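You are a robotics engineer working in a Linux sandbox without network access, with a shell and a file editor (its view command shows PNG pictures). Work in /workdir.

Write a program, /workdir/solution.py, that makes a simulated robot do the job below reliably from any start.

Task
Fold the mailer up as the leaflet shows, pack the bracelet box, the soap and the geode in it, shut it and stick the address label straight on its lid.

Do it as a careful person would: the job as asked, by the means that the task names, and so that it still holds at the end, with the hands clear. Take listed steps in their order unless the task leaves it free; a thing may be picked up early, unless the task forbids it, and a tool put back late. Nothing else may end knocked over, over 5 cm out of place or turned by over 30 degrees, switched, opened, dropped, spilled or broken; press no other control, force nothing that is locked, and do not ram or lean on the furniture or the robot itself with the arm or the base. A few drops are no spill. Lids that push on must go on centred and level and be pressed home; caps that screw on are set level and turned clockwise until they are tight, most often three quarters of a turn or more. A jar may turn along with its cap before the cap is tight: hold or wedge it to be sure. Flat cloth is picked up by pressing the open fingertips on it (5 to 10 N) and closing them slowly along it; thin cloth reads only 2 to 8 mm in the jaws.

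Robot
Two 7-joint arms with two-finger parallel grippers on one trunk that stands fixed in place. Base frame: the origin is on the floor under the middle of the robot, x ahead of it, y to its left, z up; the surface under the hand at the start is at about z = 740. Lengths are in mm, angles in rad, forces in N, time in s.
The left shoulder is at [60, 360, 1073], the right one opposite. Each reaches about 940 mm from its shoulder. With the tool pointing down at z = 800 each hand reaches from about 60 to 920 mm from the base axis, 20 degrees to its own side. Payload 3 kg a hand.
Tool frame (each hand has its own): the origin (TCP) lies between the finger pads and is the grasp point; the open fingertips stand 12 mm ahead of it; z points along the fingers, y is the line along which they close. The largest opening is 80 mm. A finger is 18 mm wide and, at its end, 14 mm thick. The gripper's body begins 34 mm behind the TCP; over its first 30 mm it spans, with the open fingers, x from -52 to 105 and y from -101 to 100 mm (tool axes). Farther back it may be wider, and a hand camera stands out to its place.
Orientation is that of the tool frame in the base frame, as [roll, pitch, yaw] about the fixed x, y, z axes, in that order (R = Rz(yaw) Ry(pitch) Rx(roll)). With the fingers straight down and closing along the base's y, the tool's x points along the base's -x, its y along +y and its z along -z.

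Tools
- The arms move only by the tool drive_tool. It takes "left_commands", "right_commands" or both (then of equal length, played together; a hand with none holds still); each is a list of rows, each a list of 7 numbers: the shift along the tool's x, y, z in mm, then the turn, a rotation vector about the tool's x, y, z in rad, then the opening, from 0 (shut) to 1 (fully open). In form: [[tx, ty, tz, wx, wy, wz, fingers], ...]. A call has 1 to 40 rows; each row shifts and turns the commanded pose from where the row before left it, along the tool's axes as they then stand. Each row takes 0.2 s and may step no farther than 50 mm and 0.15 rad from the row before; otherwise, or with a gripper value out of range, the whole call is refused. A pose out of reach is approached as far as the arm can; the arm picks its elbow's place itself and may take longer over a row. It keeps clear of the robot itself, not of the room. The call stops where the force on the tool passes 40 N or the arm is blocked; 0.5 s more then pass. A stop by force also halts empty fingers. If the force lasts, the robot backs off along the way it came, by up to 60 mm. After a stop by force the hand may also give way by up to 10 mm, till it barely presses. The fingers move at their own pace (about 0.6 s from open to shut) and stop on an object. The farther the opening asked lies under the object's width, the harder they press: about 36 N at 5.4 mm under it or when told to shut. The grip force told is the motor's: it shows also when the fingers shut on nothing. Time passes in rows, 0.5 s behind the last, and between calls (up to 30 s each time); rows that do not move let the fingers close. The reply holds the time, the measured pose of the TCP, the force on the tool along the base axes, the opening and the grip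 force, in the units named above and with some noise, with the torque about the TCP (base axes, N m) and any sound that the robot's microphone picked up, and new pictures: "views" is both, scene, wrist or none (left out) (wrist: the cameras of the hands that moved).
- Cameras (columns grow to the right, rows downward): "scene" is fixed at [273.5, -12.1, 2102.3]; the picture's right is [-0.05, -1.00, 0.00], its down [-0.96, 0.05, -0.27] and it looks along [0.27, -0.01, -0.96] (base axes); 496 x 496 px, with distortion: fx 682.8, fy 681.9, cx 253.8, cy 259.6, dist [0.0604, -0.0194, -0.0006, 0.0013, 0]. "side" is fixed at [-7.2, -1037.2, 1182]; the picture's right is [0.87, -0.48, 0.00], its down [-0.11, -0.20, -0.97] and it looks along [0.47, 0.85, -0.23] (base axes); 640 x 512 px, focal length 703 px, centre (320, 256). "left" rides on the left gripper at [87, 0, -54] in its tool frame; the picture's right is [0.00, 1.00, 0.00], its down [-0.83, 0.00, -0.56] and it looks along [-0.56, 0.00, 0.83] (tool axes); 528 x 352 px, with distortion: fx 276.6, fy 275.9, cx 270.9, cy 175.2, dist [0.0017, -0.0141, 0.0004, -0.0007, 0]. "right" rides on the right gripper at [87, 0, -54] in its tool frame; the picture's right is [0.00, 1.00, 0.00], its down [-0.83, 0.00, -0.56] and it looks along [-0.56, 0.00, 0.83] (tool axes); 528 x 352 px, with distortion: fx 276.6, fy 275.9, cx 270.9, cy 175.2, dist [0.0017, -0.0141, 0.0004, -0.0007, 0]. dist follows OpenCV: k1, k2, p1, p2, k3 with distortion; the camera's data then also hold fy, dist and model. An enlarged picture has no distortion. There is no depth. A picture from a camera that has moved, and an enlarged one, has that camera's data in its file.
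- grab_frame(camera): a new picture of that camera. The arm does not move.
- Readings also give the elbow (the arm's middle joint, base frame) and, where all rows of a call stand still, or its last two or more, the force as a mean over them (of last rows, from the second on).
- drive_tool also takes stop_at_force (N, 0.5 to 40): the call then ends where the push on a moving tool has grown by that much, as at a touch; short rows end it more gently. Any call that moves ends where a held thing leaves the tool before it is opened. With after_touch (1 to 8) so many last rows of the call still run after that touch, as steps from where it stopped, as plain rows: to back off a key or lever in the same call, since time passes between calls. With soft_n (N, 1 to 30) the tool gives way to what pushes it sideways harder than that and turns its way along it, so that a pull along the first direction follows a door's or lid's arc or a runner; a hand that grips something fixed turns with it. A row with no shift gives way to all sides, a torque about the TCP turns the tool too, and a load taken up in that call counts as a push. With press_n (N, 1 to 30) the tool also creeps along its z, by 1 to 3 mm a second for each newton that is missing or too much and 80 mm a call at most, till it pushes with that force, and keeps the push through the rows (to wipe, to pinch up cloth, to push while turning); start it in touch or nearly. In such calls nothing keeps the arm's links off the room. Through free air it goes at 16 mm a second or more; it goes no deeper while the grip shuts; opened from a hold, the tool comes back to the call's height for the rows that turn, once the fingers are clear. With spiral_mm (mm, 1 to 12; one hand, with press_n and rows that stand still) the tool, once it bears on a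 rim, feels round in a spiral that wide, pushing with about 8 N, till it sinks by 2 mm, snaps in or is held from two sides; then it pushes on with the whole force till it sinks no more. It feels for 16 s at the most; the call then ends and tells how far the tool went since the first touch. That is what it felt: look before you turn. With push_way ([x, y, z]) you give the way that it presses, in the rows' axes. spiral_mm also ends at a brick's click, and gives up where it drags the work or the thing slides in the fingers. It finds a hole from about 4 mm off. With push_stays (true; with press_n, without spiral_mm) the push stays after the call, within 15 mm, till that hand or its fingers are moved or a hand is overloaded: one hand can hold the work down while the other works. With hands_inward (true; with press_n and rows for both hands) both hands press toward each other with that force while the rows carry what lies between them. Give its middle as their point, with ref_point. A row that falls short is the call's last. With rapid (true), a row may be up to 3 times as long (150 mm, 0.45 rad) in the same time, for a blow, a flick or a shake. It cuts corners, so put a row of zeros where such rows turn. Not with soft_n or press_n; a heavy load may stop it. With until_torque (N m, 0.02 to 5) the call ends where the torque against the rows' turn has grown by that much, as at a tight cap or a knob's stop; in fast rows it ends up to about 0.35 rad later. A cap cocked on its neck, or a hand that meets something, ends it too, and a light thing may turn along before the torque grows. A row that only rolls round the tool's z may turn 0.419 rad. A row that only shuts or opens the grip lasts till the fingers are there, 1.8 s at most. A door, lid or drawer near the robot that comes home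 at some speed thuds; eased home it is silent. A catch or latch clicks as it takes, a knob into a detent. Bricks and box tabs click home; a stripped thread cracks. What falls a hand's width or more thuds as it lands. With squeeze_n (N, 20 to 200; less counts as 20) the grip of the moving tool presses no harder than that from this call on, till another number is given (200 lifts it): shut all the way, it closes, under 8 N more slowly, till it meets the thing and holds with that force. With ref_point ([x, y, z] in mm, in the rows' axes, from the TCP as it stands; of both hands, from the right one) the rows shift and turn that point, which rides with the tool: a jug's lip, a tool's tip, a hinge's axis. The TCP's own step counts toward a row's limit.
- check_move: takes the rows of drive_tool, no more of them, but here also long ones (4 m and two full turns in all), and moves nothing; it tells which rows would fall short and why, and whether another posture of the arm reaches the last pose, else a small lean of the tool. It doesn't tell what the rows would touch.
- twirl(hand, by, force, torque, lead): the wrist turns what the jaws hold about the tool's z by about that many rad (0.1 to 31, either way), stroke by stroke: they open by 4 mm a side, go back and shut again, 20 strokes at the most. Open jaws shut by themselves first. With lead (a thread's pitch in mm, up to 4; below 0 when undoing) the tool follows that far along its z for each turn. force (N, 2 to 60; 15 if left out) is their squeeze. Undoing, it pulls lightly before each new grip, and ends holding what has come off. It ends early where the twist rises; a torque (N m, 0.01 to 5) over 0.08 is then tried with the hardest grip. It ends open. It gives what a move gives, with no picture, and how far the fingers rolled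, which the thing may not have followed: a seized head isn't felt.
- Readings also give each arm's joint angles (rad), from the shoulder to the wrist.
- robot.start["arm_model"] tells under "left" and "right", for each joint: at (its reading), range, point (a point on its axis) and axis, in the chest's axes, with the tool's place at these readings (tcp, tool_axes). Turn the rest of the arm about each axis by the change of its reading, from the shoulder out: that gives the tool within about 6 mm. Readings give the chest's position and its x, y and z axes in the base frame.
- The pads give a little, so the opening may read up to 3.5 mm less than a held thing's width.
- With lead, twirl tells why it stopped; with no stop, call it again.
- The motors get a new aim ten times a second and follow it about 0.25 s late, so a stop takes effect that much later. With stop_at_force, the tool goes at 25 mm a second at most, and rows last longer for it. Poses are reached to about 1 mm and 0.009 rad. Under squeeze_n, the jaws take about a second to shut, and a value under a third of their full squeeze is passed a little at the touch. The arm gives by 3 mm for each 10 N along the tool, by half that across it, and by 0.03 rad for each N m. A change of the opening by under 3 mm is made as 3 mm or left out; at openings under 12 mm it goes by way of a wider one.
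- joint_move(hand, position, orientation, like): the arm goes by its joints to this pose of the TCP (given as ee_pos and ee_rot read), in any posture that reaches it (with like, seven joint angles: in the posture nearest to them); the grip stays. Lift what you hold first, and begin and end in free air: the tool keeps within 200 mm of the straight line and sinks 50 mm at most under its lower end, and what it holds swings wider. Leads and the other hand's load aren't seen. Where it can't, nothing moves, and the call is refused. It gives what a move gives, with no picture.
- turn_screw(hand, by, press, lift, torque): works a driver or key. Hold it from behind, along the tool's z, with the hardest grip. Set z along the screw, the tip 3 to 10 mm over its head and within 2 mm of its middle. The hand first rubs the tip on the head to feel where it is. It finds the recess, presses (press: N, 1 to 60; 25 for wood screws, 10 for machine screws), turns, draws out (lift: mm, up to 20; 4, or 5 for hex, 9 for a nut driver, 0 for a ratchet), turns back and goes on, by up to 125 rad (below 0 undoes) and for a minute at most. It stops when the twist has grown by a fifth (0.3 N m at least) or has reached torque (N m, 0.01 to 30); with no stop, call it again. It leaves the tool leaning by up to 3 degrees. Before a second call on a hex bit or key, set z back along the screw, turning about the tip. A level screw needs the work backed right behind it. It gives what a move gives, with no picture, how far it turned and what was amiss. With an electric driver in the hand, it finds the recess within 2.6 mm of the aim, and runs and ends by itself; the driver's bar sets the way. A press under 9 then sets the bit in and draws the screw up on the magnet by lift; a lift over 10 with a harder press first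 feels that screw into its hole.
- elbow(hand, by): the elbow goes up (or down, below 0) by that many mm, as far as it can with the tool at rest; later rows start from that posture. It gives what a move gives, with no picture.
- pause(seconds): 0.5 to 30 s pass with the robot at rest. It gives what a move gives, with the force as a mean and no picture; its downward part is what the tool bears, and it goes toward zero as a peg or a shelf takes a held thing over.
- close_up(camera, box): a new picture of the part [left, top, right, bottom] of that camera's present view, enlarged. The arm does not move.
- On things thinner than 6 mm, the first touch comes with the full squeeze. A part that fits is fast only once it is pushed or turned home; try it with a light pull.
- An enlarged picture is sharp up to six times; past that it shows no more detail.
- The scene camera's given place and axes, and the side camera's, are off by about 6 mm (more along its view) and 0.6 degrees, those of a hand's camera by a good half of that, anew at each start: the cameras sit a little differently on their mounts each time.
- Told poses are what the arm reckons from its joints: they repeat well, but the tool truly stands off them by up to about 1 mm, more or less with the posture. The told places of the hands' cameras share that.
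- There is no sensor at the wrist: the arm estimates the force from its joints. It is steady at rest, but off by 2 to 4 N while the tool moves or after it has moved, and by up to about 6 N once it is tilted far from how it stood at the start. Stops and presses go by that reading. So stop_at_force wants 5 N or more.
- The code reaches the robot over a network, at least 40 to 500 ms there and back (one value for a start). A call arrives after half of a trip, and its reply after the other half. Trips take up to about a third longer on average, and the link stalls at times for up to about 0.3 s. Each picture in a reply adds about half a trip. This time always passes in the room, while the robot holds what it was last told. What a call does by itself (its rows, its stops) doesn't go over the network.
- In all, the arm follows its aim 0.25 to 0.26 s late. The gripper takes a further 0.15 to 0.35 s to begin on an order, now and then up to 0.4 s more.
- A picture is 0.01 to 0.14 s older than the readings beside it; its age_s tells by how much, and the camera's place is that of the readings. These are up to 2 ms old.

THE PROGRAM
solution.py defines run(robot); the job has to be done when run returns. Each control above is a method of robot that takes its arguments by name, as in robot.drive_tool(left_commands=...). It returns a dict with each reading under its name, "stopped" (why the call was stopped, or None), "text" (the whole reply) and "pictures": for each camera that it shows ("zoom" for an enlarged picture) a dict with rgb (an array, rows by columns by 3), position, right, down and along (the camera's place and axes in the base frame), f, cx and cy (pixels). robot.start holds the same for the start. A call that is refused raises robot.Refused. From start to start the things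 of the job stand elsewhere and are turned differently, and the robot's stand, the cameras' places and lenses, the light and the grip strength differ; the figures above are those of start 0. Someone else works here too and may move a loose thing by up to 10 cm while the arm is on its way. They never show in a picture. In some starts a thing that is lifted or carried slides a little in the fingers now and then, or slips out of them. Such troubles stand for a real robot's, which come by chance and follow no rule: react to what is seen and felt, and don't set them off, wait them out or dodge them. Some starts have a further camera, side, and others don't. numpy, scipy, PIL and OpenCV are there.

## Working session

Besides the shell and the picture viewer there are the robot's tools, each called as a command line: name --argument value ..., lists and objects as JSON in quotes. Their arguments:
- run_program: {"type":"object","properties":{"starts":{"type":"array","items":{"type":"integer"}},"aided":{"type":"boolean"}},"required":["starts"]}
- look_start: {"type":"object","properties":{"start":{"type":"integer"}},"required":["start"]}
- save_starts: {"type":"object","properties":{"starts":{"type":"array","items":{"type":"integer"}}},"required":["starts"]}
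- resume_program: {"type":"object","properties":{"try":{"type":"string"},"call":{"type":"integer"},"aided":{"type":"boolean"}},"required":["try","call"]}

Start 0 reads:
time: 0.0
left_ee_pos: [599.0, 345.1, 987.8]
left_ee_rot: [-3.141, 0.0, -3.14]
left_force: [0.0, 0.0, 0.0]
left_ft_torque: [0.0, 0.0, 0.0]
left_opening: 80.0
left_grip_force: 0.0
left_joint angles: [0.026, 0.075, 0.002, 2.204, 0.0, 0.862, 0.03]
left_elbow: [166.0, 357.1, 1382.0]
right_ee_pos: [639.8, -188.2, 1016.4]
right_ee_rot: [3.142, 0.0, 3.142]
right_force: [0.0, 0.0, 0.0]
right_ft_torque: [0.0, 0.0, 0.0]
right_opening: 80.0
right_grip_force: 0.1
right_joint angles: [0.216, 0.222, 0.075, 1.925, -0.019, 0.997, 0.3]
right_elbow: [205.0, -322.0, 1363.1]
chest position: [-0.0, 0.0, 1073.2]
chest axes: [[1.0, 0.0004, 0.0], [-0.0004, 1.0, 0.0], [0.0, 0.0, 1.0]]
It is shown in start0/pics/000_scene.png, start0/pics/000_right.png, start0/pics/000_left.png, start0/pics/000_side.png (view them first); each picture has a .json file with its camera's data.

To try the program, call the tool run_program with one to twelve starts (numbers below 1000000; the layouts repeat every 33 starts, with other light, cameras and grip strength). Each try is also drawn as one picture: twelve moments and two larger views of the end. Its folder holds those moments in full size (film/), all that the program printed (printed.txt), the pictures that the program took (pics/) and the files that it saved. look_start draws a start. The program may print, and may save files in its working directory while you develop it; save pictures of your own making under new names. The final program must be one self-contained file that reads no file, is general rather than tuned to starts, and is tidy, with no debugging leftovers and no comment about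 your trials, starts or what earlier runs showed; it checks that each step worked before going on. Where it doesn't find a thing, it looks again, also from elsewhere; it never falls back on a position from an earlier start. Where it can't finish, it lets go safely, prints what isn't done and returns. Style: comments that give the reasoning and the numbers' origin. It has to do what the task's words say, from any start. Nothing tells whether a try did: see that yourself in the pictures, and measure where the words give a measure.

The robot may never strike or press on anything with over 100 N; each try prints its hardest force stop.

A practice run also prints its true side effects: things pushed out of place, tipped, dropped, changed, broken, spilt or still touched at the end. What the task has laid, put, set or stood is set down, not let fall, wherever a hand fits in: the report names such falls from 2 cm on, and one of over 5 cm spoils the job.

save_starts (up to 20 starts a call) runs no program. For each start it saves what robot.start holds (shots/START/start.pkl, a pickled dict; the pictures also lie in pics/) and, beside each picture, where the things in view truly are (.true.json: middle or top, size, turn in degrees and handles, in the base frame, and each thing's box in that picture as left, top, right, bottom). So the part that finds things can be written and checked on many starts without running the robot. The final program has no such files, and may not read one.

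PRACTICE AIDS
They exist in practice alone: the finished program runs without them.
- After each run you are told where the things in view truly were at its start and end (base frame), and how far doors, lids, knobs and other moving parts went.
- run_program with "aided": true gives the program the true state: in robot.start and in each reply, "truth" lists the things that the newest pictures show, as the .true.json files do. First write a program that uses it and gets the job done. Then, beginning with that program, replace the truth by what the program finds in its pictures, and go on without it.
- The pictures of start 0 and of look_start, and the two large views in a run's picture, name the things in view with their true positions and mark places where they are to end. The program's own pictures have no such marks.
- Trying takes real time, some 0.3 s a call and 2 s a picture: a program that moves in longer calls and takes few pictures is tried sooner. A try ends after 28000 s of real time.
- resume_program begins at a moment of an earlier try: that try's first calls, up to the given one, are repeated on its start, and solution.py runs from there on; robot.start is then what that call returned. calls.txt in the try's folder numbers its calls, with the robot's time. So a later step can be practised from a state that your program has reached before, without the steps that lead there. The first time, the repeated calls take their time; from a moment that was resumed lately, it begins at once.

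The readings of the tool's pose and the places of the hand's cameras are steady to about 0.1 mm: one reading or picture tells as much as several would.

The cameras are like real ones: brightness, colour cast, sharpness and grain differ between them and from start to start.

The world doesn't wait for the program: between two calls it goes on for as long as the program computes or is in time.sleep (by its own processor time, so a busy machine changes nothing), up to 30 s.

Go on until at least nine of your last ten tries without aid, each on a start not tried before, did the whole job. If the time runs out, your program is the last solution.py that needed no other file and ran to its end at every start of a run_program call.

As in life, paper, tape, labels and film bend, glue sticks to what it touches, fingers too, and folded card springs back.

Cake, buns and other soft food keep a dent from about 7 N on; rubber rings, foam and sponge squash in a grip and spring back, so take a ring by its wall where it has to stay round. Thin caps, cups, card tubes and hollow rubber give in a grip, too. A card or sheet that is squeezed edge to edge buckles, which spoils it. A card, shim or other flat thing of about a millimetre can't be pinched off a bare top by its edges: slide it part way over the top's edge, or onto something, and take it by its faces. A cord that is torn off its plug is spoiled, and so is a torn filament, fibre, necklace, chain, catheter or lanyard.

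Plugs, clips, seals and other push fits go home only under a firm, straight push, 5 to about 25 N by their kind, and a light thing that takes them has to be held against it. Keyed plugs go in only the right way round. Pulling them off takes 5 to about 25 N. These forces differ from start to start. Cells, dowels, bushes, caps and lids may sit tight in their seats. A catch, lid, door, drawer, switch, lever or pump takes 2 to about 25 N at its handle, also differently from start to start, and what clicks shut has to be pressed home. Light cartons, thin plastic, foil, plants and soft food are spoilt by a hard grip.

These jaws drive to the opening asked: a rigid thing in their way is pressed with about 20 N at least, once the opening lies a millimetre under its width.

```bash
cd /workdir; ls -laR . | head -50; cat start0/pics/*.json; nproc; free -g; python3 -c "import cv2, numpy, scipy; print(cv2.__version__, numpy.__version__, scipy.__version__)"; pip list 2>/dev/null
```

```text
.:
total 16
drwxr-xr-x  4 agent agent 4096 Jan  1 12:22 .
drwxr-xr-x 22 root  root  4096 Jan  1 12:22 ..
drwxr-xr-x  2 agent agent 4096 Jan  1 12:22 pics
drwxr-xr-x  3 agent agent 4096 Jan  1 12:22 start0

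./pics:
total 8
drwxr-xr-x 2 agent agent 4096 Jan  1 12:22 .
drwxr-xr-x 4 agent agent 4096 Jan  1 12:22 ..

./start0:
total 12
drwxr-xr-x 3 agent agent 4096 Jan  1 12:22 .
drwxr-xr-x 4 agent agent 4096 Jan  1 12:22 ..
drwxr-xr-x 2 agent agent 4096 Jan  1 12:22 pics

./start0/pics:
total 1448
drwxr-xr-x 2 agent agent   4096 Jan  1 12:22 .
drwxr-xr-x 3 agent agent   4096 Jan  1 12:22 ..
-rw-r--r-- 1 agent agent    274 Jan  1  1970 000_left.json
-rw-r--r-- 1 agent agent 250376 Jan  1  1970 000_left.png
-rw-r--r-- 1 agent agent    272 Jan  1  1970 000_right.json
-rw-r--r-- 1 agent agent 265716 Jan  1  1970 000_right.png
-rw-r--r-- 1 agent agent    276 Jan  1  1970 000_scene.json
-rw-r--r-- 1 agent agent 399397 Jan  1  1970 000_scene.png
-rw-r--r-- 1 agent agent    197 Jan  1  1970 000_side.json
-rw-r--r-- 1 agent agent 534416 Jan  1  1970 000_side.png
{"position": [512.2, 345.3, 1041.8], "right": [-0.0023, 1.0, -0.0018], "down": [0.8257, 0.0028, 0.5642], "along": [0.5642, -0.0001, -0.8257], "f": 276.6, "cx": 270.9, "cy": 175.2, "fy": 275.9, "dist": [0.0017, -0.0141, 0.0004, -0.0007, 0], "model": "radial", "age_s": 0.113}{"position": [552.8, -188.1, 1071.1], "right": [-0.001, 1.0, -0.0015], "down": [0.8264, 0.0016, 0.563], "along": [0.563, -0.0007, -0.8264], "f": 276.6, "cx": 270.9, "cy": 175.2, "fy": 275.9, "dist": [0.0017, -0.0141, 0.0004, -0.0007, 0], "model": "radial", "age_s": 0.112}{"position": [273.5, -12.1, 2102.3], "right": [-0.0529, -0.9986, 0.0], "down": [-0.9619, 0.0509, -0.2688], "along": [0.2684, -0.0142, -0.9632], "f": 682.8, "cx": 253.8, "cy": 259.6, "fy": 681.9, "dist": [0.0604, -0.0194, -0.0006, 0.0013, 0], "model": "radial", "age_s": 0.135}{"position": [-7.2, -1037.2, 1182.0], "right": [0.8746, -0.4848, 0.0], "down": [-0.1136, -0.2049, -0.9722], "along": [0.4713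, 0.8503, -0.2343], "f": 703.4, "cx": 320.0, "cy": 256.0, "age_s": 0.126}2
               total        used        free      shared  buff/cache   available
Mem:               3           0           3           0           0           3
Swap:              0           0           0
4.12.0 2.3.5 1.16.1
```

View /workdir/start0/pics/000_scene.png

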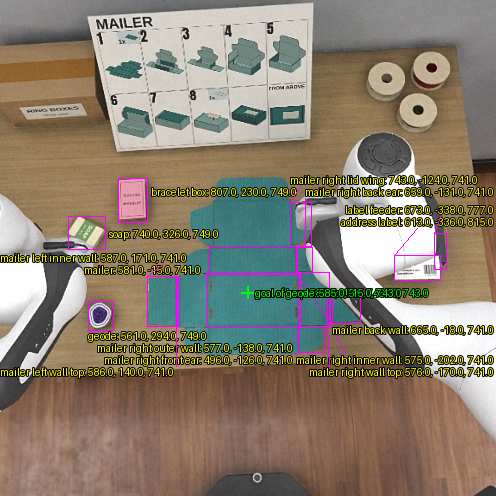

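View /workdir/start0/pics/000_right.png

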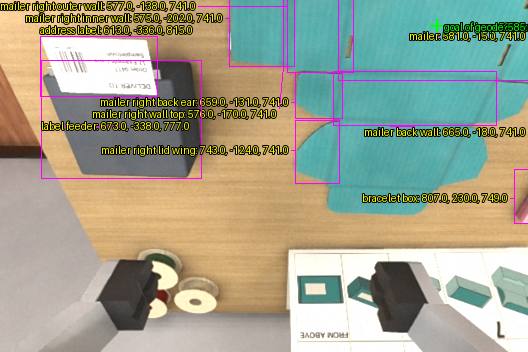

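View /workdir/start0/pics/000_left.png

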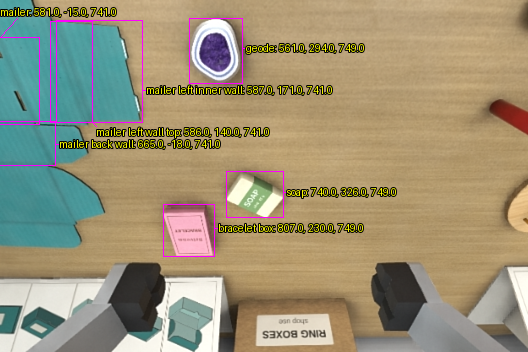

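View /workdir/start0/pics/000_side.png

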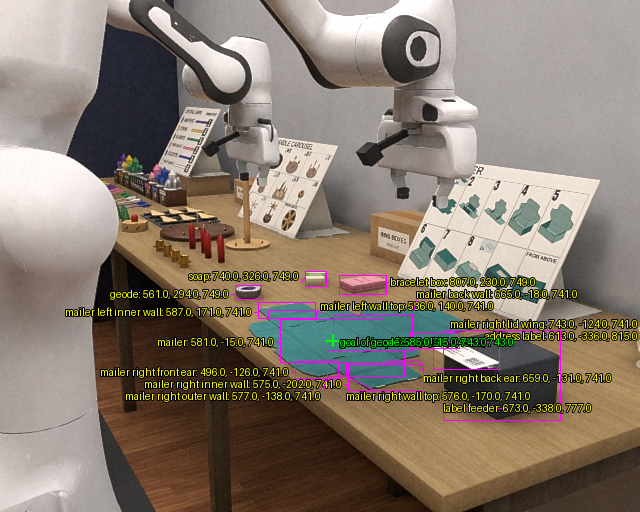

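save_starts --starts '[0,1,2,3,4,5,6,7,8,9,10,11]'

```text
shots/0: start.pkl, pics/000_scene.true.json, pics/000_right.true.json, pics/000_left.true.json, pics/000_side.true.json
shots/1: start.pkl, pics/000_scene.true.json, pics/000_right.true.json, pics/000_left.true.json, pics/000_side.true.json
shots/2: start.pkl, pics/000_scene.true.json, pics/000_right.true.json, pics/000_left.true.json, pics/000_side.true.json
shots/3: start.pkl, pics/000_scene.true.json, pics/000_right.true.json, pics/000_left.true.json, pics/000_side.true.json
shots/4: start.pkl, pics/000_scene.true.json, pics/000_right.true.json, pics/000_left.true.json, pics/000_side.true.json
shots/5: start.pkl, pics/000_scene.true.json, pics/000_right.true.json, pics/000_left.true.json, pics/000_side.true.json
shots/6: start.pkl, pics/000_scene.true.json, pics/000_right.true.json, pics/000_left.true.json, pics/000_side.true.json
shots/7: start.pkl, pics/000_scene.true.json, pics/000_right.true.json, pics/000_left.true.json, pics/000_side.true.json
shots/8: start.pkl, pics/000_scene.true.json, pics/000_right.true.json, pics/000_left.true.json, pics/000_side.true.json
shots/9: start.pkl, pics/000_scene.true.json, pics/000_right.true.json, pics/000_left.true.json, pics/000_side.true.json
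shots/10: start.pkl, pics/000_scene.true.json, pics/000_right.true.json, pics/000_left.true.json, pics/000_side.true.json
shots/11: start.pkl, pics/000_scene.true.json, pics/000_right.true.json, pics/000_left.true.json, pics/000_side.true.json
```

```bash
cd /workdir; cat > solution.py <<'E'
import numpy as np
def run(robot):
    print(robot.start.keys())
    print(robot.start['text'])
    print(robot.start.get('truth'))
    print(robot.start['arm_model'])
    for box in ([80,0,320,160],[90,25,175,100],[140,20,225,95],[220,15,310,95],[100,85,190,155],[180,80,265,150],[230,80,315,150],[140,165,370,380]):
        r=robot.close_up(camera='scene',box=box)
        print(r['text'], r['pictures']['zoom']['rgb'].shape)
E
```

```text
(no output)
```

run_program --starts '[0]' --aided true

```text
start 0: the program ran to its end; ended at 1 s after 8 calls; force stops 0; side effects: none; picture: runs/002_start0/film.png
truly, at the start (base frame, mm): mailer middle [581.0, -15.0, 741.0], turned -92.0 degrees; bracelet box middle [807.0, 230.0, 749.0], turned -89.0 degrees; mailer inside top [585.0, -15.0, 743.0], turned -92.0 degrees; soap middle [740.0, 326.0, 749.0], turned 148.0 degrees; geode middle [561.0, 294.0, 749.0], turned -91.0 degrees; address label middle [613.0, -336.0, 815.0], turned -92.0 degrees; mailer right back ear middle [659.0, -131.0, 741.0], turned to 0.0 degrees (shut 90.0, open 0.0); mailer right inner wall middle [575.0, -202.0, 741.0], turned to 0.0 degrees (shut 90.0, open 0.0); mailer right wall top middle [576.0, -170.0, 741.0], turned to 0.0 degrees (shut 90.0, open 0.0); label feeder middle [673.0, -338.0, 777.0], turned -92.0 degrees; mailer right outer wall middle [577.0, -138.0, 741.0], turned to -0.0 degrees (shut 90.0, open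 0.0); mailer right lid wing middle [743.0, -124.0, 741.0], turned to 0.0 degrees (shut 90.0, open 0.0); mailer left inner wall middle [587.0, 171.0, 741.0], turned to 0.0 degrees (shut 90.0, open 0.0); mailer right front ear middle [496.0, -126.0, 741.0], turned to -0.0 degrees (shut 90.0, open 0.0); mailer left wall top middle [586.0, 140.0, 741.0], turned to 0.0 degrees (shut 90.0, open 0.0); mailer back wall middle [665.0, -18.0, 741.0], turned to -0.0 degrees (shut 90.0, open 0.0)
truly, at the end (base frame, mm): mailer middle [581.0, -15.0, 741.0], turned -92.0 degrees; bracelet box middle [807.0, 230.0, 749.0], turned -89.0 degrees; mailer inside top [585.0, -15.0, 743.0], turned -92.0 degrees; soap middle [740.0, 326.0, 749.0], turned 148.0 degrees; geode middle [561.0, 294.0, 749.0], turned -91.0 degrees; address label middle [613.0, -336.0, 815.0], turned -92.0 degrees; mailer right back ear middle [659.0, -131.0, 741.0], turned to 0.0 degrees (shut 90.0, open 0.0); mailer right inner wall middle [575.0, -202.0, 741.0], turned to 0.0 degrees (shut 90.0, open 0.0); mailer right wall top middle [576.0, -170.0, 741.0], turned to 0.0 degrees (shut 90.0, open 0.0); label feeder middle [673.0, -338.0, 777.0], turned -92.0 degrees; mailer right outer wall middle [577.0, -138.0, 741.0], turned to -0.0 degrees (shut 90.0, open 0.0); mailer right lid wing middle [743.0, -124.0, 741.0], turned to 0.0 degrees (shut 90.0, open 0.0); mailer left inner wall middle [587.0, 171.0, 741.0], turned to 0.0 degrees (shut 90.0, open 0.0); mailer right front ear middle [496.0, -126.0, 741.0], turned to -0.0 degrees (shut 90.0, open 0.0); mailer left wall top middle [586.0, 140.0, 741.0], turned to 0.0 degrees (shut 90.0, open 0.0); mailer back wall middle [665.0, -18.0, 741.0], turned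 to -0.0 degrees (shut 90.0, open 0.0)
truly, parts that move: mailer right back ear turns from 90 (shut) to 0 (open) degrees: 0 at the start, 0 to 0 on the way, 0 at the end; mailer right inner wall turns from 90 (shut) to 0 (open) degrees: 0 at the start, 0 to 0 on the way, 0 at the end; mailer right wall top turns from 90 (shut) to 0 (open) degrees: 0 at the start, 0 to 0 on the way, 0 at the end; mailer right outer wall turns from 90 (shut) to 0 (open) degrees: -0 at the start, -0 to -0 on the way, -0 at the end; mailer right lid wing turns from 90 (shut) to 0 (open) degrees: 0 at the start, 0 to 0 on the way, 0 at the end; mailer left inner wall turns from 90 (shut) to 0 (open) degrees: 0 at the start, 0 to 0 on the way, 0 at the end; mailer right front ear turns from 90 (shut) to 0 (open) degrees: -0 at the start, -0 to -0 on the way, -0 at the end; mailer left wall top turns from 90 (shut) to 0 (open) degrees: 0 at the start, 0 to 0 on the way, 0 at the end
ves': 'turns', 'axis': [-1.0, 0.03, 0.0], 'pivot': [495.0, -102.0, 741.0], 'now': -0.0, 'shut_open': [90.0, 0.0]}, {'name': 'mailer left wall top', 'centre': [586.0, 140.0, 741.0], 'moves': 'turns', 'axis': [1.0, -0.03, 0.0], 'pivot': [586.0, 136.0, 741.0], 'now': 0.0, 'shut_open': [90.0, 0.0]}, {'name': 'mailer back wall', 'centre': [665.0, -18.0, 741.0], 'moves': 'turns', 'axis': [-0.03, -1.0, 0.0], 'pivot': [635.0, -17.0, 741.0], 'now': -0.0, 'shut_open': [90.0, 0.0]}]
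{'left': {'at': [0.02653, 0.07453, 0.00175, 2.20453, 0.00035, 0.86167, 0.02897], 'range': [[-2.86234, 2.86234], [-1.72788, 1.72788], [-2.86234, 2.86234], [0.10472, 3.03687], [-2.86234, 2.86234], [-0.57596, 3.12414], [-3.64774, 2.07694]], 'point': [[60.0, 360.0, 0.0], [60.0, 360.0, 0.0], [83.5, 359.4, 315.1], [165.8, 357.0, 309.0], [510.9, 347.2, 121.8], [510.9, 347.2, 121.8], [599.0, 344.7, 14.9]], 'axis': [[0.0, 0.0, -1.0], [0.0266, 0.9996, 0.0], [-0.0745, 0.002, -0.9972], [0.0283, 0.9996, -0.0001], [-0.7592, 0.0216, 0.6505], [0.028, 0.9996, -0.0004], [-0.0008, 0.0005, 1.0]], 'slides': [False, False, False, False, False, False, False], 'tcp': [599.1, 344.7, -85.1], 'tool_axes': [[-1.0, -0.0009, -0.0008], [-0.0009, 1.0, -0.0005], [0.0008, -0.0005, -1.0]]}, 'right': {'at': [0.21642, 0.22113, 0.07522, 1.9258, -0.01955, 0.99623, 0.30037], 'range': [[-2.86234, 2.86234], [-1.72788, 1.72788], [-2.86234, 2.86234], [0.10472, 3.03687], [-2.86234, 2.86234], [-0.57596, 3.12414], [-3.64774, 2.07694]], 'point': [[60.0, -360.0, 0.0], [60.0, -360.0, 0.0], [127.7, -345.1, 308.3], [204.8, -321.8, 290.3], [555.9, -214.8, 150.5], [555.9, -214.8, 150.5], [639.8, -188.7, 43.4]], 'axis': [[0.0, 0.0, 1.0], [-0.2147, 0.9767, 0.0], [0.2142, 0.0471, 0.9756], [-0.2857, 0.9582, 0.0165], [0.8014, 0.2483, -0.5442], [-0.2959, 0.9552, 0.0002], [-0.0009, -0.0001, -1.0]], 'slides': [False, False, False, False, False, False, False], 'tcp': [639.7, -188.7, -56.6], 'tool_axes': [[-1.0, 0.0001, 0.0009], [0.0001, 1.0, -0.0001], [-0.0009, -0.0001, -1.0]]}}
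2.07 times; it has an f, cx and cy of its own (496, 496, 3)
5.86 times; it has an f, cx and cy of its own (496, 496, 3)
5.86 times; it has an f, cx and cy of its own (496, 496, 3)
5.53 times; it has an f, cx and cy of its own (496, 496, 3)
5.53 times; it has an f, cx and cy of its own (496, 496, 3)
5.85 times; it has an f, cx and cy of its own (496, 496, 3)
5.85 times; it has an f, cx and cy of its own (496, 496, 3)
2.16 times; it has an f, cx and cy of its own (496, 496, 3)
```

```bash
cd /workdir; ls -R runs/002_start0; head -c 3000 runs/002_start0/printed.txt; echo; for f in shots/0/pics/*.true.json; do echo $f; python3 -c "
import json,sys
for t in json.load(open('$f')): print(t)
"; done
```

```text
runs/002_start0:
calls.txt
film
film.png
pics
printed.txt
solution.py

runs/002_start0/film:
00_0s.png
01_0s.png
02_0s.png
03_0s.png
04_0s.png
05_0s.png
06_1s.png
07_1s.png
08_1s.png
09_1s.png
10_1s.png
11_1s.png

runs/002_start0/pics:
000_left.json
000_left.png
000_right.json
000_right.png
000_scene.json
000_scene.png
000_side.json
000_side.png
001_zoom.json
001_zoom.png
002_zoom.json
002_zoom.png
003_zoom.json
003_zoom.png
004_zoom.json
004_zoom.png
005_zoom.json
005_zoom.png
006_zoom.json
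006_zoom.png
007_zoom.json
007_zoom.png
008_zoom.json
008_zoom.png
dict_keys(['stopped', 'text', 'time', 'left_ee_pos', 'left_ee_rot', 'left_force', 'left_ft_torque', 'left_opening', 'left_grip_force', 'left_joint angles', 'left_elbow', 'right_ee_pos', 'right_ee_rot', 'right_force', 'right_ft_torque', 'right_opening', 'right_grip_force', 'right_joint angles', 'right_elbow', 'chest position', 'chest axes', 'truth', 'pictures', 'arm_model'])
time: 0.0
left_ee_pos: [599.0, 345.1, 987.8]
left_ee_rot: [-3.141, 0.0, -3.14]
left_force: [0.0, 0.0, 0.0]
left_ft_torque: [0.0, 0.0, 0.0]
left_opening: 80.0
left_grip_force: 0.0
left_joint angles: [0.026, 0.075, 0.002, 2.204, 0.0, 0.862, 0.03]
left_elbow: [166.0, 357.1, 1382.0]
right_ee_pos: [639.8, -188.2, 1016.4]
right_ee_rot: [3.142, 0.0, 3.142]
right_force: [0.0, 0.0, 0.0]
right_ft_torque: [0.0, 0.0, 0.0]
right_opening: 80.0
right_grip_force: 0.1
right_joint angles: [0.216, 0.222, 0.075, 1.925, -0.019, 0.997, 0.3]
right_elbow: [205.0, -322.0, 1363.1]
chest position: [-0.0, 0.0, 1073.2]
chest axes: [[1.0, 0.0004, 0.0], [-0.0004, 1.0, 0.0], [0.0, 0.0, 1.0]]
[{'name': 'mailer', 'centre': [581.0, -15.0, 741.0], 'size': [186.0, 108.0, 3.0], 'yaw': -92.0, 'tilt': 0, 'foot_top_z': [740.0, 743.0]}, {'name': 'bracelet box', 'centre': [807.0, 230.0, 749.0], 'size': [56.0, 88.0, 19.0], 'yaw': -89.0, 'tilt': 0, 'foot_top_z': [740.0, 759.0]}, {'name': 'mailer inside', 'top': [585.0, -15.0, 743.0], 'size': [142.0, 81.0], 'yaw': -92.0}, {'name': 'soap', 'centre': [740.0, 326.0, 749.0], 'size': [44.0, 64.0, 18.0], 'yaw': 148.0, 'tilt': 0, 'foot_top_z': [740.0, 758.0]}, {'name': 'geode', 'centre': [561.0, 294.0, 749.0], 'size': [48.0, 56.0, 19.0], 'yaw': -91.0, 'tilt': 0, 'foot_top_z': [740.0, 759.0]}, {'name': 'address label', 'centre': [613.0, -336.0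, 815.0], 'size': [88.0, 46.0, 0.0], 'yaw': -92.0, 'tilt': 0, 'foot_top_z': [815.0, 816.0]}, {'name': 'mailer right back ear', 'centre': [659.0, -131.0, 741.0], 'handles': [[655.0, -150.0, 741.0]], 'moves': 'turns', 'axis': [-1.0, 0.03, 0.0], 'pivot': [662.0, -108.0, 741.0], 'now': 0.0, 'shut_open': [90.0, 0.0]}, {'name': 'mailer right inner wall', 'centre': [575.0, -202.0, 741.0], 'handles': [[575.0, -222.0, 741.0]], 'moves': 'turns', 'axis': [-1.0, 0.03, 0.0], 'pivot': [576.0, -173.0, 741.0], 'now': 0.0, 'shut_open': [90.0, 0.0]}, {'name': 'mailer right wall top', 'centre': [576.0, -170.0, 741.0], 'moves': 'turns', 'axis': [-1.0, 0.03, 0.0], 'pivot': [576.0, -166.0, 741.0], 'now': 0.0, 'shut_open': [90.0, 0.0]}, {'name': 'label feeder', 'centre': [673.0, -338.0, 777.0], 'size': [120.0, 118.0, 75.0], 'yaw': -92.0, 'tilt': 0, 'foot_top_z': [740.0, 815.0]}, {'name': 'mailer right outer wall', 'centre': [577.0, -138.0, 741.0], 'moves': 'turns', 'axis': [-1.0, 0.03, 0.0], 'pivot': [578.0, -108.0, 741.0], 'now': -0.0, 'shut_open': [90.0, 0.0]}, {'name': 'mailer right lid wing', 'centre': [743.0, -124.0, 741.0], 'handles': [[753.0, -144.0, 741.0]], 'moves': 'turns', 'axis': [-1.0, 0.03, 0.0], 'pivot': [741.0, -102.0, 741.0], 'now': 0.0, 'shut_ope
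shots/0/pics/000_left.true.json
time_s
things
shots/0/pics/000_right.true.json
time_s
things
shots/0/pics/000_scene.true.json
time_s
things
shots/0/pics/000_side.true.json
time_s
things
```

```bash
cd /workdir; python3 -c "
import json,glob
for s in range(12):
  d={}
  for f in glob.glob(f'shots/{s}/pics/*.true.json'):
    for t in json.load(open(f))['things']: d[t['name']]=t
  print('---',s)
  for n,t in d.items():
    t=dict(t); t.pop('name')
    if s==0 or 'moves' not in t: print(n,{k:v for k,v in t.items() if s==0 or k in('centre','size','yaw','top')})
"
python3 -c "
from PIL import Image
ims=[Image.open(f'runs/002_start0/pics/00{i}_zoom.png') for i in range(2,8)]
W=Image.new('RGB',(496*3,992))
for i,im in enumerate(ims): W.paste(im,((i%3)*496,(i//3)*496))
W.save('pics/leaf.png')
ims=[Image.open(f'shots/{i}/pics/000_scene.png') for i in range(12)]
W=Image.new('RGB',(496*4,496*3))
for i,im in enumerate(ims): W.paste(im,((i%4)*496,(i//4)*496))
W.save('pics/all.png')
"
```

```text
--- 0
mailer {'centre': [581.0, -15.0, 741.0], 'size': [186.0, 108.0, 3.0], 'yaw': -92.0, 'tilt': 0, 'foot_top_z': [740.0, 743.0], 'box': [-4, 37, 39, 124]}
bracelet box {'centre': [807.0, 230.0, 749.0], 'size': [56.0, 88.0, 19.0], 'yaw': -89.0, 'tilt': 0, 'foot_top_z': [740.0, 759.0], 'box': [163, 204, 214, 256]}
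mailer inside {'top': [585.0, -15.0, 743.0], 'size': [142.0, 81.0], 'yaw': -92.0}
soap {'centre': [740.0, 326.0, 749.0], 'size': [44.0, 64.0, 18.0], 'yaw': 148.0, 'tilt': 0, 'foot_top_z': [740.0, 758.0], 'box': [226, 171, 283, 217]}
geode {'centre': [561.0, 294.0, 749.0], 'size': [48.0, 56.0, 19.0], 'yaw': -91.0, 'tilt': 0, 'foot_top_z': [740.0, 759.0], 'box': [189, 18, 242, 83]}
address label {'centre': [613.0, -336.0, 815.0], 'size': [88.0, 46.0, 0.0], 'yaw': -92.0, 'tilt': 0, 'foot_top_z': [815.0, 816.0]}
mailer right back ear {'centre': [659.0, -131.0, 741.0], 'handles': [[655.0, -150.0, 741.0]], 'moves': 'turns', 'axis': [-1.0, 0.03, 0.0], 'pivot': [662.0, -108.0, 741.0], 'now': 0.0, 'shut_open': [90.0, 0.0]}
mailer right inner wall {'centre': [575.0, -202.0, 741.0], 'handles': [[575.0, -222.0, 741.0]], 'moves': 'turns', 'axis': [-1.0, 0.03, 0.0], 'pivot': [576.0, -173.0, 741.0], 'now': 0.0, 'shut_open': [90.0, 0.0]}
mailer right wall top {'centre': [576.0, -170.0, 741.0], 'moves': 'turns', 'axis': [-1.0, 0.03, 0.0], 'pivot': [576.0, -166.0, 741.0], 'now': 0.0, 'shut_open': [90.0, 0.0]}
label feeder {'centre': [673.0, -338.0, 777.0], 'size': [120.0, 118.0, 75.0], 'yaw': -92.0, 'tilt': 0, 'foot_top_z': [740.0, 815.0]}
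mailer right outer wall {'centre': [577.0, -138.0, 741.0], 'moves': 'turns', 'axis': [-1.0, 0.03, 0.0], 'pivot': [578.0, -108.0, 741.0], 'now': -0.0, 'shut_open': [90.0, 0.0]}
mailer right lid wing {'centre': [743.0, -124.0, 741.0], 'handles': [[753.0, -144.0, 741.0]], 'moves': 'turns', 'axis': [-1.0, 0.03, 0.0], 'pivot': [741.0, -102.0, 741.0], 'now': 0.0, 'shut_open': [90.0, 0.0]}
mailer left inner wall {'centre': [587.0, 171.0, 741.0], 'handles': [[588.0, 192.0, 741.0]], 'moves': 'turns', 'axis': [1.0, -0.03, 0.0], 'pivot': [587.0, 143.0, 741.0], 'now': 0.0, 'shut_open': [90.0, 0.0], 'box': [56, 20, 142, 122]}
mailer right front ear {'centre': [496.0, -126.0, 741.0], 'handles': [[499.0, -144.0, 741.0]], 'moves': 'turns', 'axis': [-1.0, 0.03, 0.0], 'pivot': [495.0, -102.0, 741.0], 'now': -0.0, 'shut_open': [90.0, 0.0]}
mailer left wall top {'centre': [586.0, 140.0, 741.0], 'moves': 'turns', 'axis': [1.0, -0.03, 0.0], 'pivot': [586.0, 136.0, 741.0], 'now': 0.0, 'shut_open': [90.0, 0.0], 'box': [50, 21, 92, 122]}
mailer back wall {'centre': [665.0, -18.0, 741.0], 'moves': 'turns', 'axis': [-0.03, -1.0, 0.0], 'pivot': [635.0, -17.0, 741.0], 'now': -0.0, 'shut_open': [90.0, 0.0], 'box': [-4, 121, 55, 165]}
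--- 1
mailer {'centre': [531.0, 26.0, 741.0], 'size': [186.0, 108.0, 3.0], 'yaw': -97.0}
bracelet box {'centre': [527.0, 279.0, 751.0], 'size': [56.0, 88.0, 19.0], 'yaw': 149.0}
mailer inside {'top': [535.0, 26.0, 743.0], 'size': [142.0, 81.0], 'yaw': -97.0}
soap {'centre': [760.0, 242.0, 749.0], 'size': [44.0, 64.0, 18.0], 'yaw': 47.0}
geode {'centre': [527.0, 407.0, 749.0], 'size': [48.0, 56.0, 19.0], 'yaw': -61.0}
address label {'centre': [671.0, -230.0, 815.0], 'size': [88.0, 46.0, 0.0], 'yaw': -121.0}
label feeder {'centre': [722.0, -261.0, 777.0], 'size': [120.0, 118.0, 75.0], 'yaw': -121.0}
--- 2
mailer {'centre': [621.0, 59.0, 741.0], 'size': [186.0, 108.0, 3.0], 'yaw': -60.0}
bracelet box {'centre': [623.0, 416.0, 749.0], 'size': [56.0, 88.0, 19.0], 'yaw': -35.0}
mailer inside {'top': [624.0, 61.0, 743.0], 'size': [142.0, 81.0], 'yaw': -60.0}
soap {'centre': [863.0, 346.0, 749.0], 'size': [44.0, 64.0, 18.0], 'yaw': 44.0}
geode {'centre': [730.0, 369.0, 749.0], 'size': [48.0, 56.0, 19.0], 'yaw': -172.0}
address label {'centre': [732.0, -325.0, 815.0], 'size': [88.0, 46.0, 0.0], 'yaw': -60.0}
label feeder {'centre': [784.0, -296.0, 777.0], 'size': [120.0, 118.0, 75.0], 'yaw': -60.0}
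candle cup {'centre': [572.0, 656.0, 754.0], 'size': [36.0, 36.0, 28.0], 'yaw': 90.0}
--- 3
mailer {'centre': [609.0, -110.0, 742.0], 'size': [186.0, 108.0, 3.0], 'yaw': 108.0}
bracelet box {'centre': [742.0, 90.0, 749.0], 'size': [56.0, 88.0, 19.0], 'yaw': -124.0}
mailer inside {'top': [606.0, -111.0, 743.0], 'size': [142.0, 81.0], 'yaw': 108.0}
soap {'centre': [738.0, 262.0, 749.0], 'size': [44.0, 64.0, 18.0], 'yaw': 123.0}
geode {'centre': [556.0, 249.0, 749.0], 'size': [48.0, 56.0, 19.0], 'yaw': 148.0}
address label {'centre': [691.0, -420.0, 815.0], 'size': [88.0, 46.0, 0.0], 'yaw': -53.0}
--- 4
mailer {'centre': [425.0, 66.0, 742.0], 'size': [186.0, 108.0, 3.0], 'yaw': -63.0}
bracelet box {'centre': [429.0, 374.0, 749.0], 'size': [56.0, 88.0, 19.0], 'yaw': -98.0}
mailer inside {'top': [429.0, 68.0, 743.0], 'size': [142.0, 81.0], 'yaw': -63.0}
soap {'centre': [588.0, 177.0, 752.0], 'size': [44.0, 64.0, 18.0], 'yaw': -74.0}
geode {'centre': [702.0, 224.0, 749.0], 'size': [48.0, 56.0, 19.0], 'yaw': 25.0}
address label {'centre': [394.0, -357.0, 815.0], 'size': [88.0, 46.0, 0.0], 'yaw': -80.0}
leaflet {'centre': [810.0, -45.0, 873.0], 'size': [420.0, 193.0, 265.0], 'yaw': -85.0}
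label feeder {'centre': [453.0, -347.0, 777.0], 'size': [120.0, 118.0, 75.0], 'yaw': -80.0}
--- 5
mailer {'centre': [522.0, -21.0, 742.0], 'size': [186.0, 108.0, 3.0], 'yaw': -102.0}
bracelet box {'centre': [432.0, 194.0, 749.0], 'size': [56.0, 88.0, 19.0], 'yaw': 152.0}
mailer inside {'top': [525.0, -22.0, 743.0], 'size': [142.0, 81.0], 'yaw': -102.0}
soap {'centre': [559.0, 336.0, 749.0], 'size': [44.0, 64.0, 18.0], 'yaw': 66.0}
geode {'centre': [591.0, 200.0, 751.0], 'size': [48.0, 56.0, 19.0], 'yaw': -64.0}
address label {'centre': [607.0, -365.0, 815.0], 'size': [88.0, 46.0, 0.0], 'yaw': -90.0}
label feeder {'centre': [667.0, -365.0, 777.0], 'size': [120.0, 118.0, 75.0], 'yaw': -90.0}
--- 6
mailer {'centre': [565.0, 2.0, 741.0], 'size': [186.0, 108.0, 3.0], 'yaw': -112.0}
bracelet box {'centre': [594.0, 269.0, 749.0], 'size': [56.0, 88.0, 19.0], 'yaw': 32.0}
mailer inside {'top': [568.0, 1.0, 743.0], 'size': [142.0, 81.0], 'yaw': -112.0}
soap {'centre': [520.0, 485.0, 749.0], 'size': [44.0, 64.0, 18.0], 'yaw': -167.0}
geode {'centre': [437.0, 333.0, 749.0], 'size': [48.0, 56.0, 19.0], 'yaw': -65.0}
address label {'centre': [523.0, -281.0, 815.0], 'size': [88.0, 46.0, 0.0], 'yaw': -91.0}
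label feeder {'centre': [583.0, -283.0, 777.0], 'size': [120.0, 118.0, 75.0], 'yaw': -91.0}
--- 7
mailer {'centre': [502.0, -34.0, 741.0], 'size': [186.0, 108.0, 3.0], 'yaw': -98.0}
bracelet box {'centre': [523.0, 309.0, 749.0], 'size': [56.0, 88.0, 19.0], 'yaw': 108.0}
mailer inside {'top': [506.0, -35.0, 743.0], 'size': [142.0, 81.0], 'yaw': -98.0}
soap {'centre': [631.0, 192.0, 749.0], 'size': [44.0, 64.0, 18.0], 'yaw': 11.0}
geode {'centre': [740.0, 96.0, 749.0], 'size': [48.0, 56.0, 19.0], 'yaw': 101.0}
address label {'centre': [480.0, -433.0, 815.0], 'size': [88.0, 46.0, 0.0], 'yaw': -118.0}
--- 8
mailer {'centre': [670.0, -34.0, 742.0], 'size': [186.0, 108.0, 3.0], 'yaw': 10.0}
bracelet box {'centre': [496.0, 378.0, 749.0], 'size': [56.0, 88.0, 19.0], 'yaw': -161.0}
mailer inside {'top': [669.0, -30.0, 743.0], 'size': [142.0, 81.0], 'yaw': 10.0}
soap {'centre': [595.0, 311.0, 749.0], 'size': [44.0, 64.0, 18.0], 'yaw': -37.0}
geode {'centre': [727.0, 355.0, 749.0], 'size': [48.0, 56.0, 19.0], 'yaw': -80.0}
address label {'centre': [522.0, -299.0, 815.0], 'size': [88.0, 46.0, 0.0], 'yaw': -102.0}
label feeder {'centre': [580.0, -311.0, 777.0], 'size': [120.0, 118.0, 75.0], 'yaw': -102.0}
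--- 9
mailer {'centre': [606.0, 107.0, 741.0], 'size': [186.0, 108.0, 3.0], 'yaw': -63.0}
bracelet box {'centre': [515.0, 383.0, 749.0], 'size': [56.0, 88.0, 19.0], 'yaw': -169.0}
mailer inside {'top': [610.0, 109.0, 743.0], 'size': [142.0, 81.0], 'yaw': -63.0}
soap {'centre': [705.0, 388.0, 749.0], 'size': [44.0, 64.0, 18.0], 'yaw': -77.0}
geode {'centre': [608.0, 436.0, 749.0], 'size': [48.0, 56.0, 19.0], 'yaw': -6.0}
address label {'centre': [578.0, -220.0, 815.0], 'size': [88.0, 46.0, 0.0], 'yaw': -81.0}
label feeder {'centre': [637.0, -211.0, 777.0], 'size': [120.0, 118.0, 75.0], 'yaw': -81.0}
--- 10
mailer {'centre': [602.0, 75.0, 741.0], 'size': [186.0, 108.0, 3.0], 'yaw': -100.0}
bracelet box {'centre': [529.0, 468.0, 749.0], 'size': [56.0, 88.0, 19.0], 'yaw': 21.0}
mailer inside {'top': [606.0, 74.0, 743.0], 'size': [142.0, 81.0], 'yaw': -100.0}
soap {'centre': [704.0, 350.0, 749.0], 'size': [44.0, 64.0, 18.0], 'yaw': 118.0}
geode {'centre': [805.0, 279.0, 749.0], 'size': [48.0, 56.0, 19.0], 'yaw': -82.0}
address label {'centre': [742.0, -193.0, 815.0], 'size': [88.0, 46.0, 0.0], 'yaw': -129.0}
red candle {'centre': [619.0, 704.0, 774.0], 'size': [18.0, 18.0, 68.0], 'yaw': -90.0}
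--- 11
mailer {'centre': [619.0, -86.0, 742.0], 'size': [186.0, 108.0, 3.0], 'yaw': -68.0}
bracelet box {'centre': [567.0, 256.0, 749.0], 'size': [56.0, 88.0, 19.0], 'yaw': 58.0}
mailer inside {'top': [623.0, -84.0, 743.0], 'size': [142.0, 81.0], 'yaw': -68.0}
soap {'centre': [716.0, 211.0, 749.0], 'size': [44.0, 64.0, 18.0], 'yaw': -117.0}
geode {'centre': [792.0, 308.0, 749.0], 'size': [48.0, 56.0, 19.0], 'yaw': 87.0}
address label {'centre': [495.0, -317.0, 815.0], 'size': [88.0, 46.0, 0.0], 'yaw': -96.0}
label feeder {'centre': [555.0, -323.0, 777.0], 'size': [120.0, 118.0, 75.0], 'yaw': -96.0}
```

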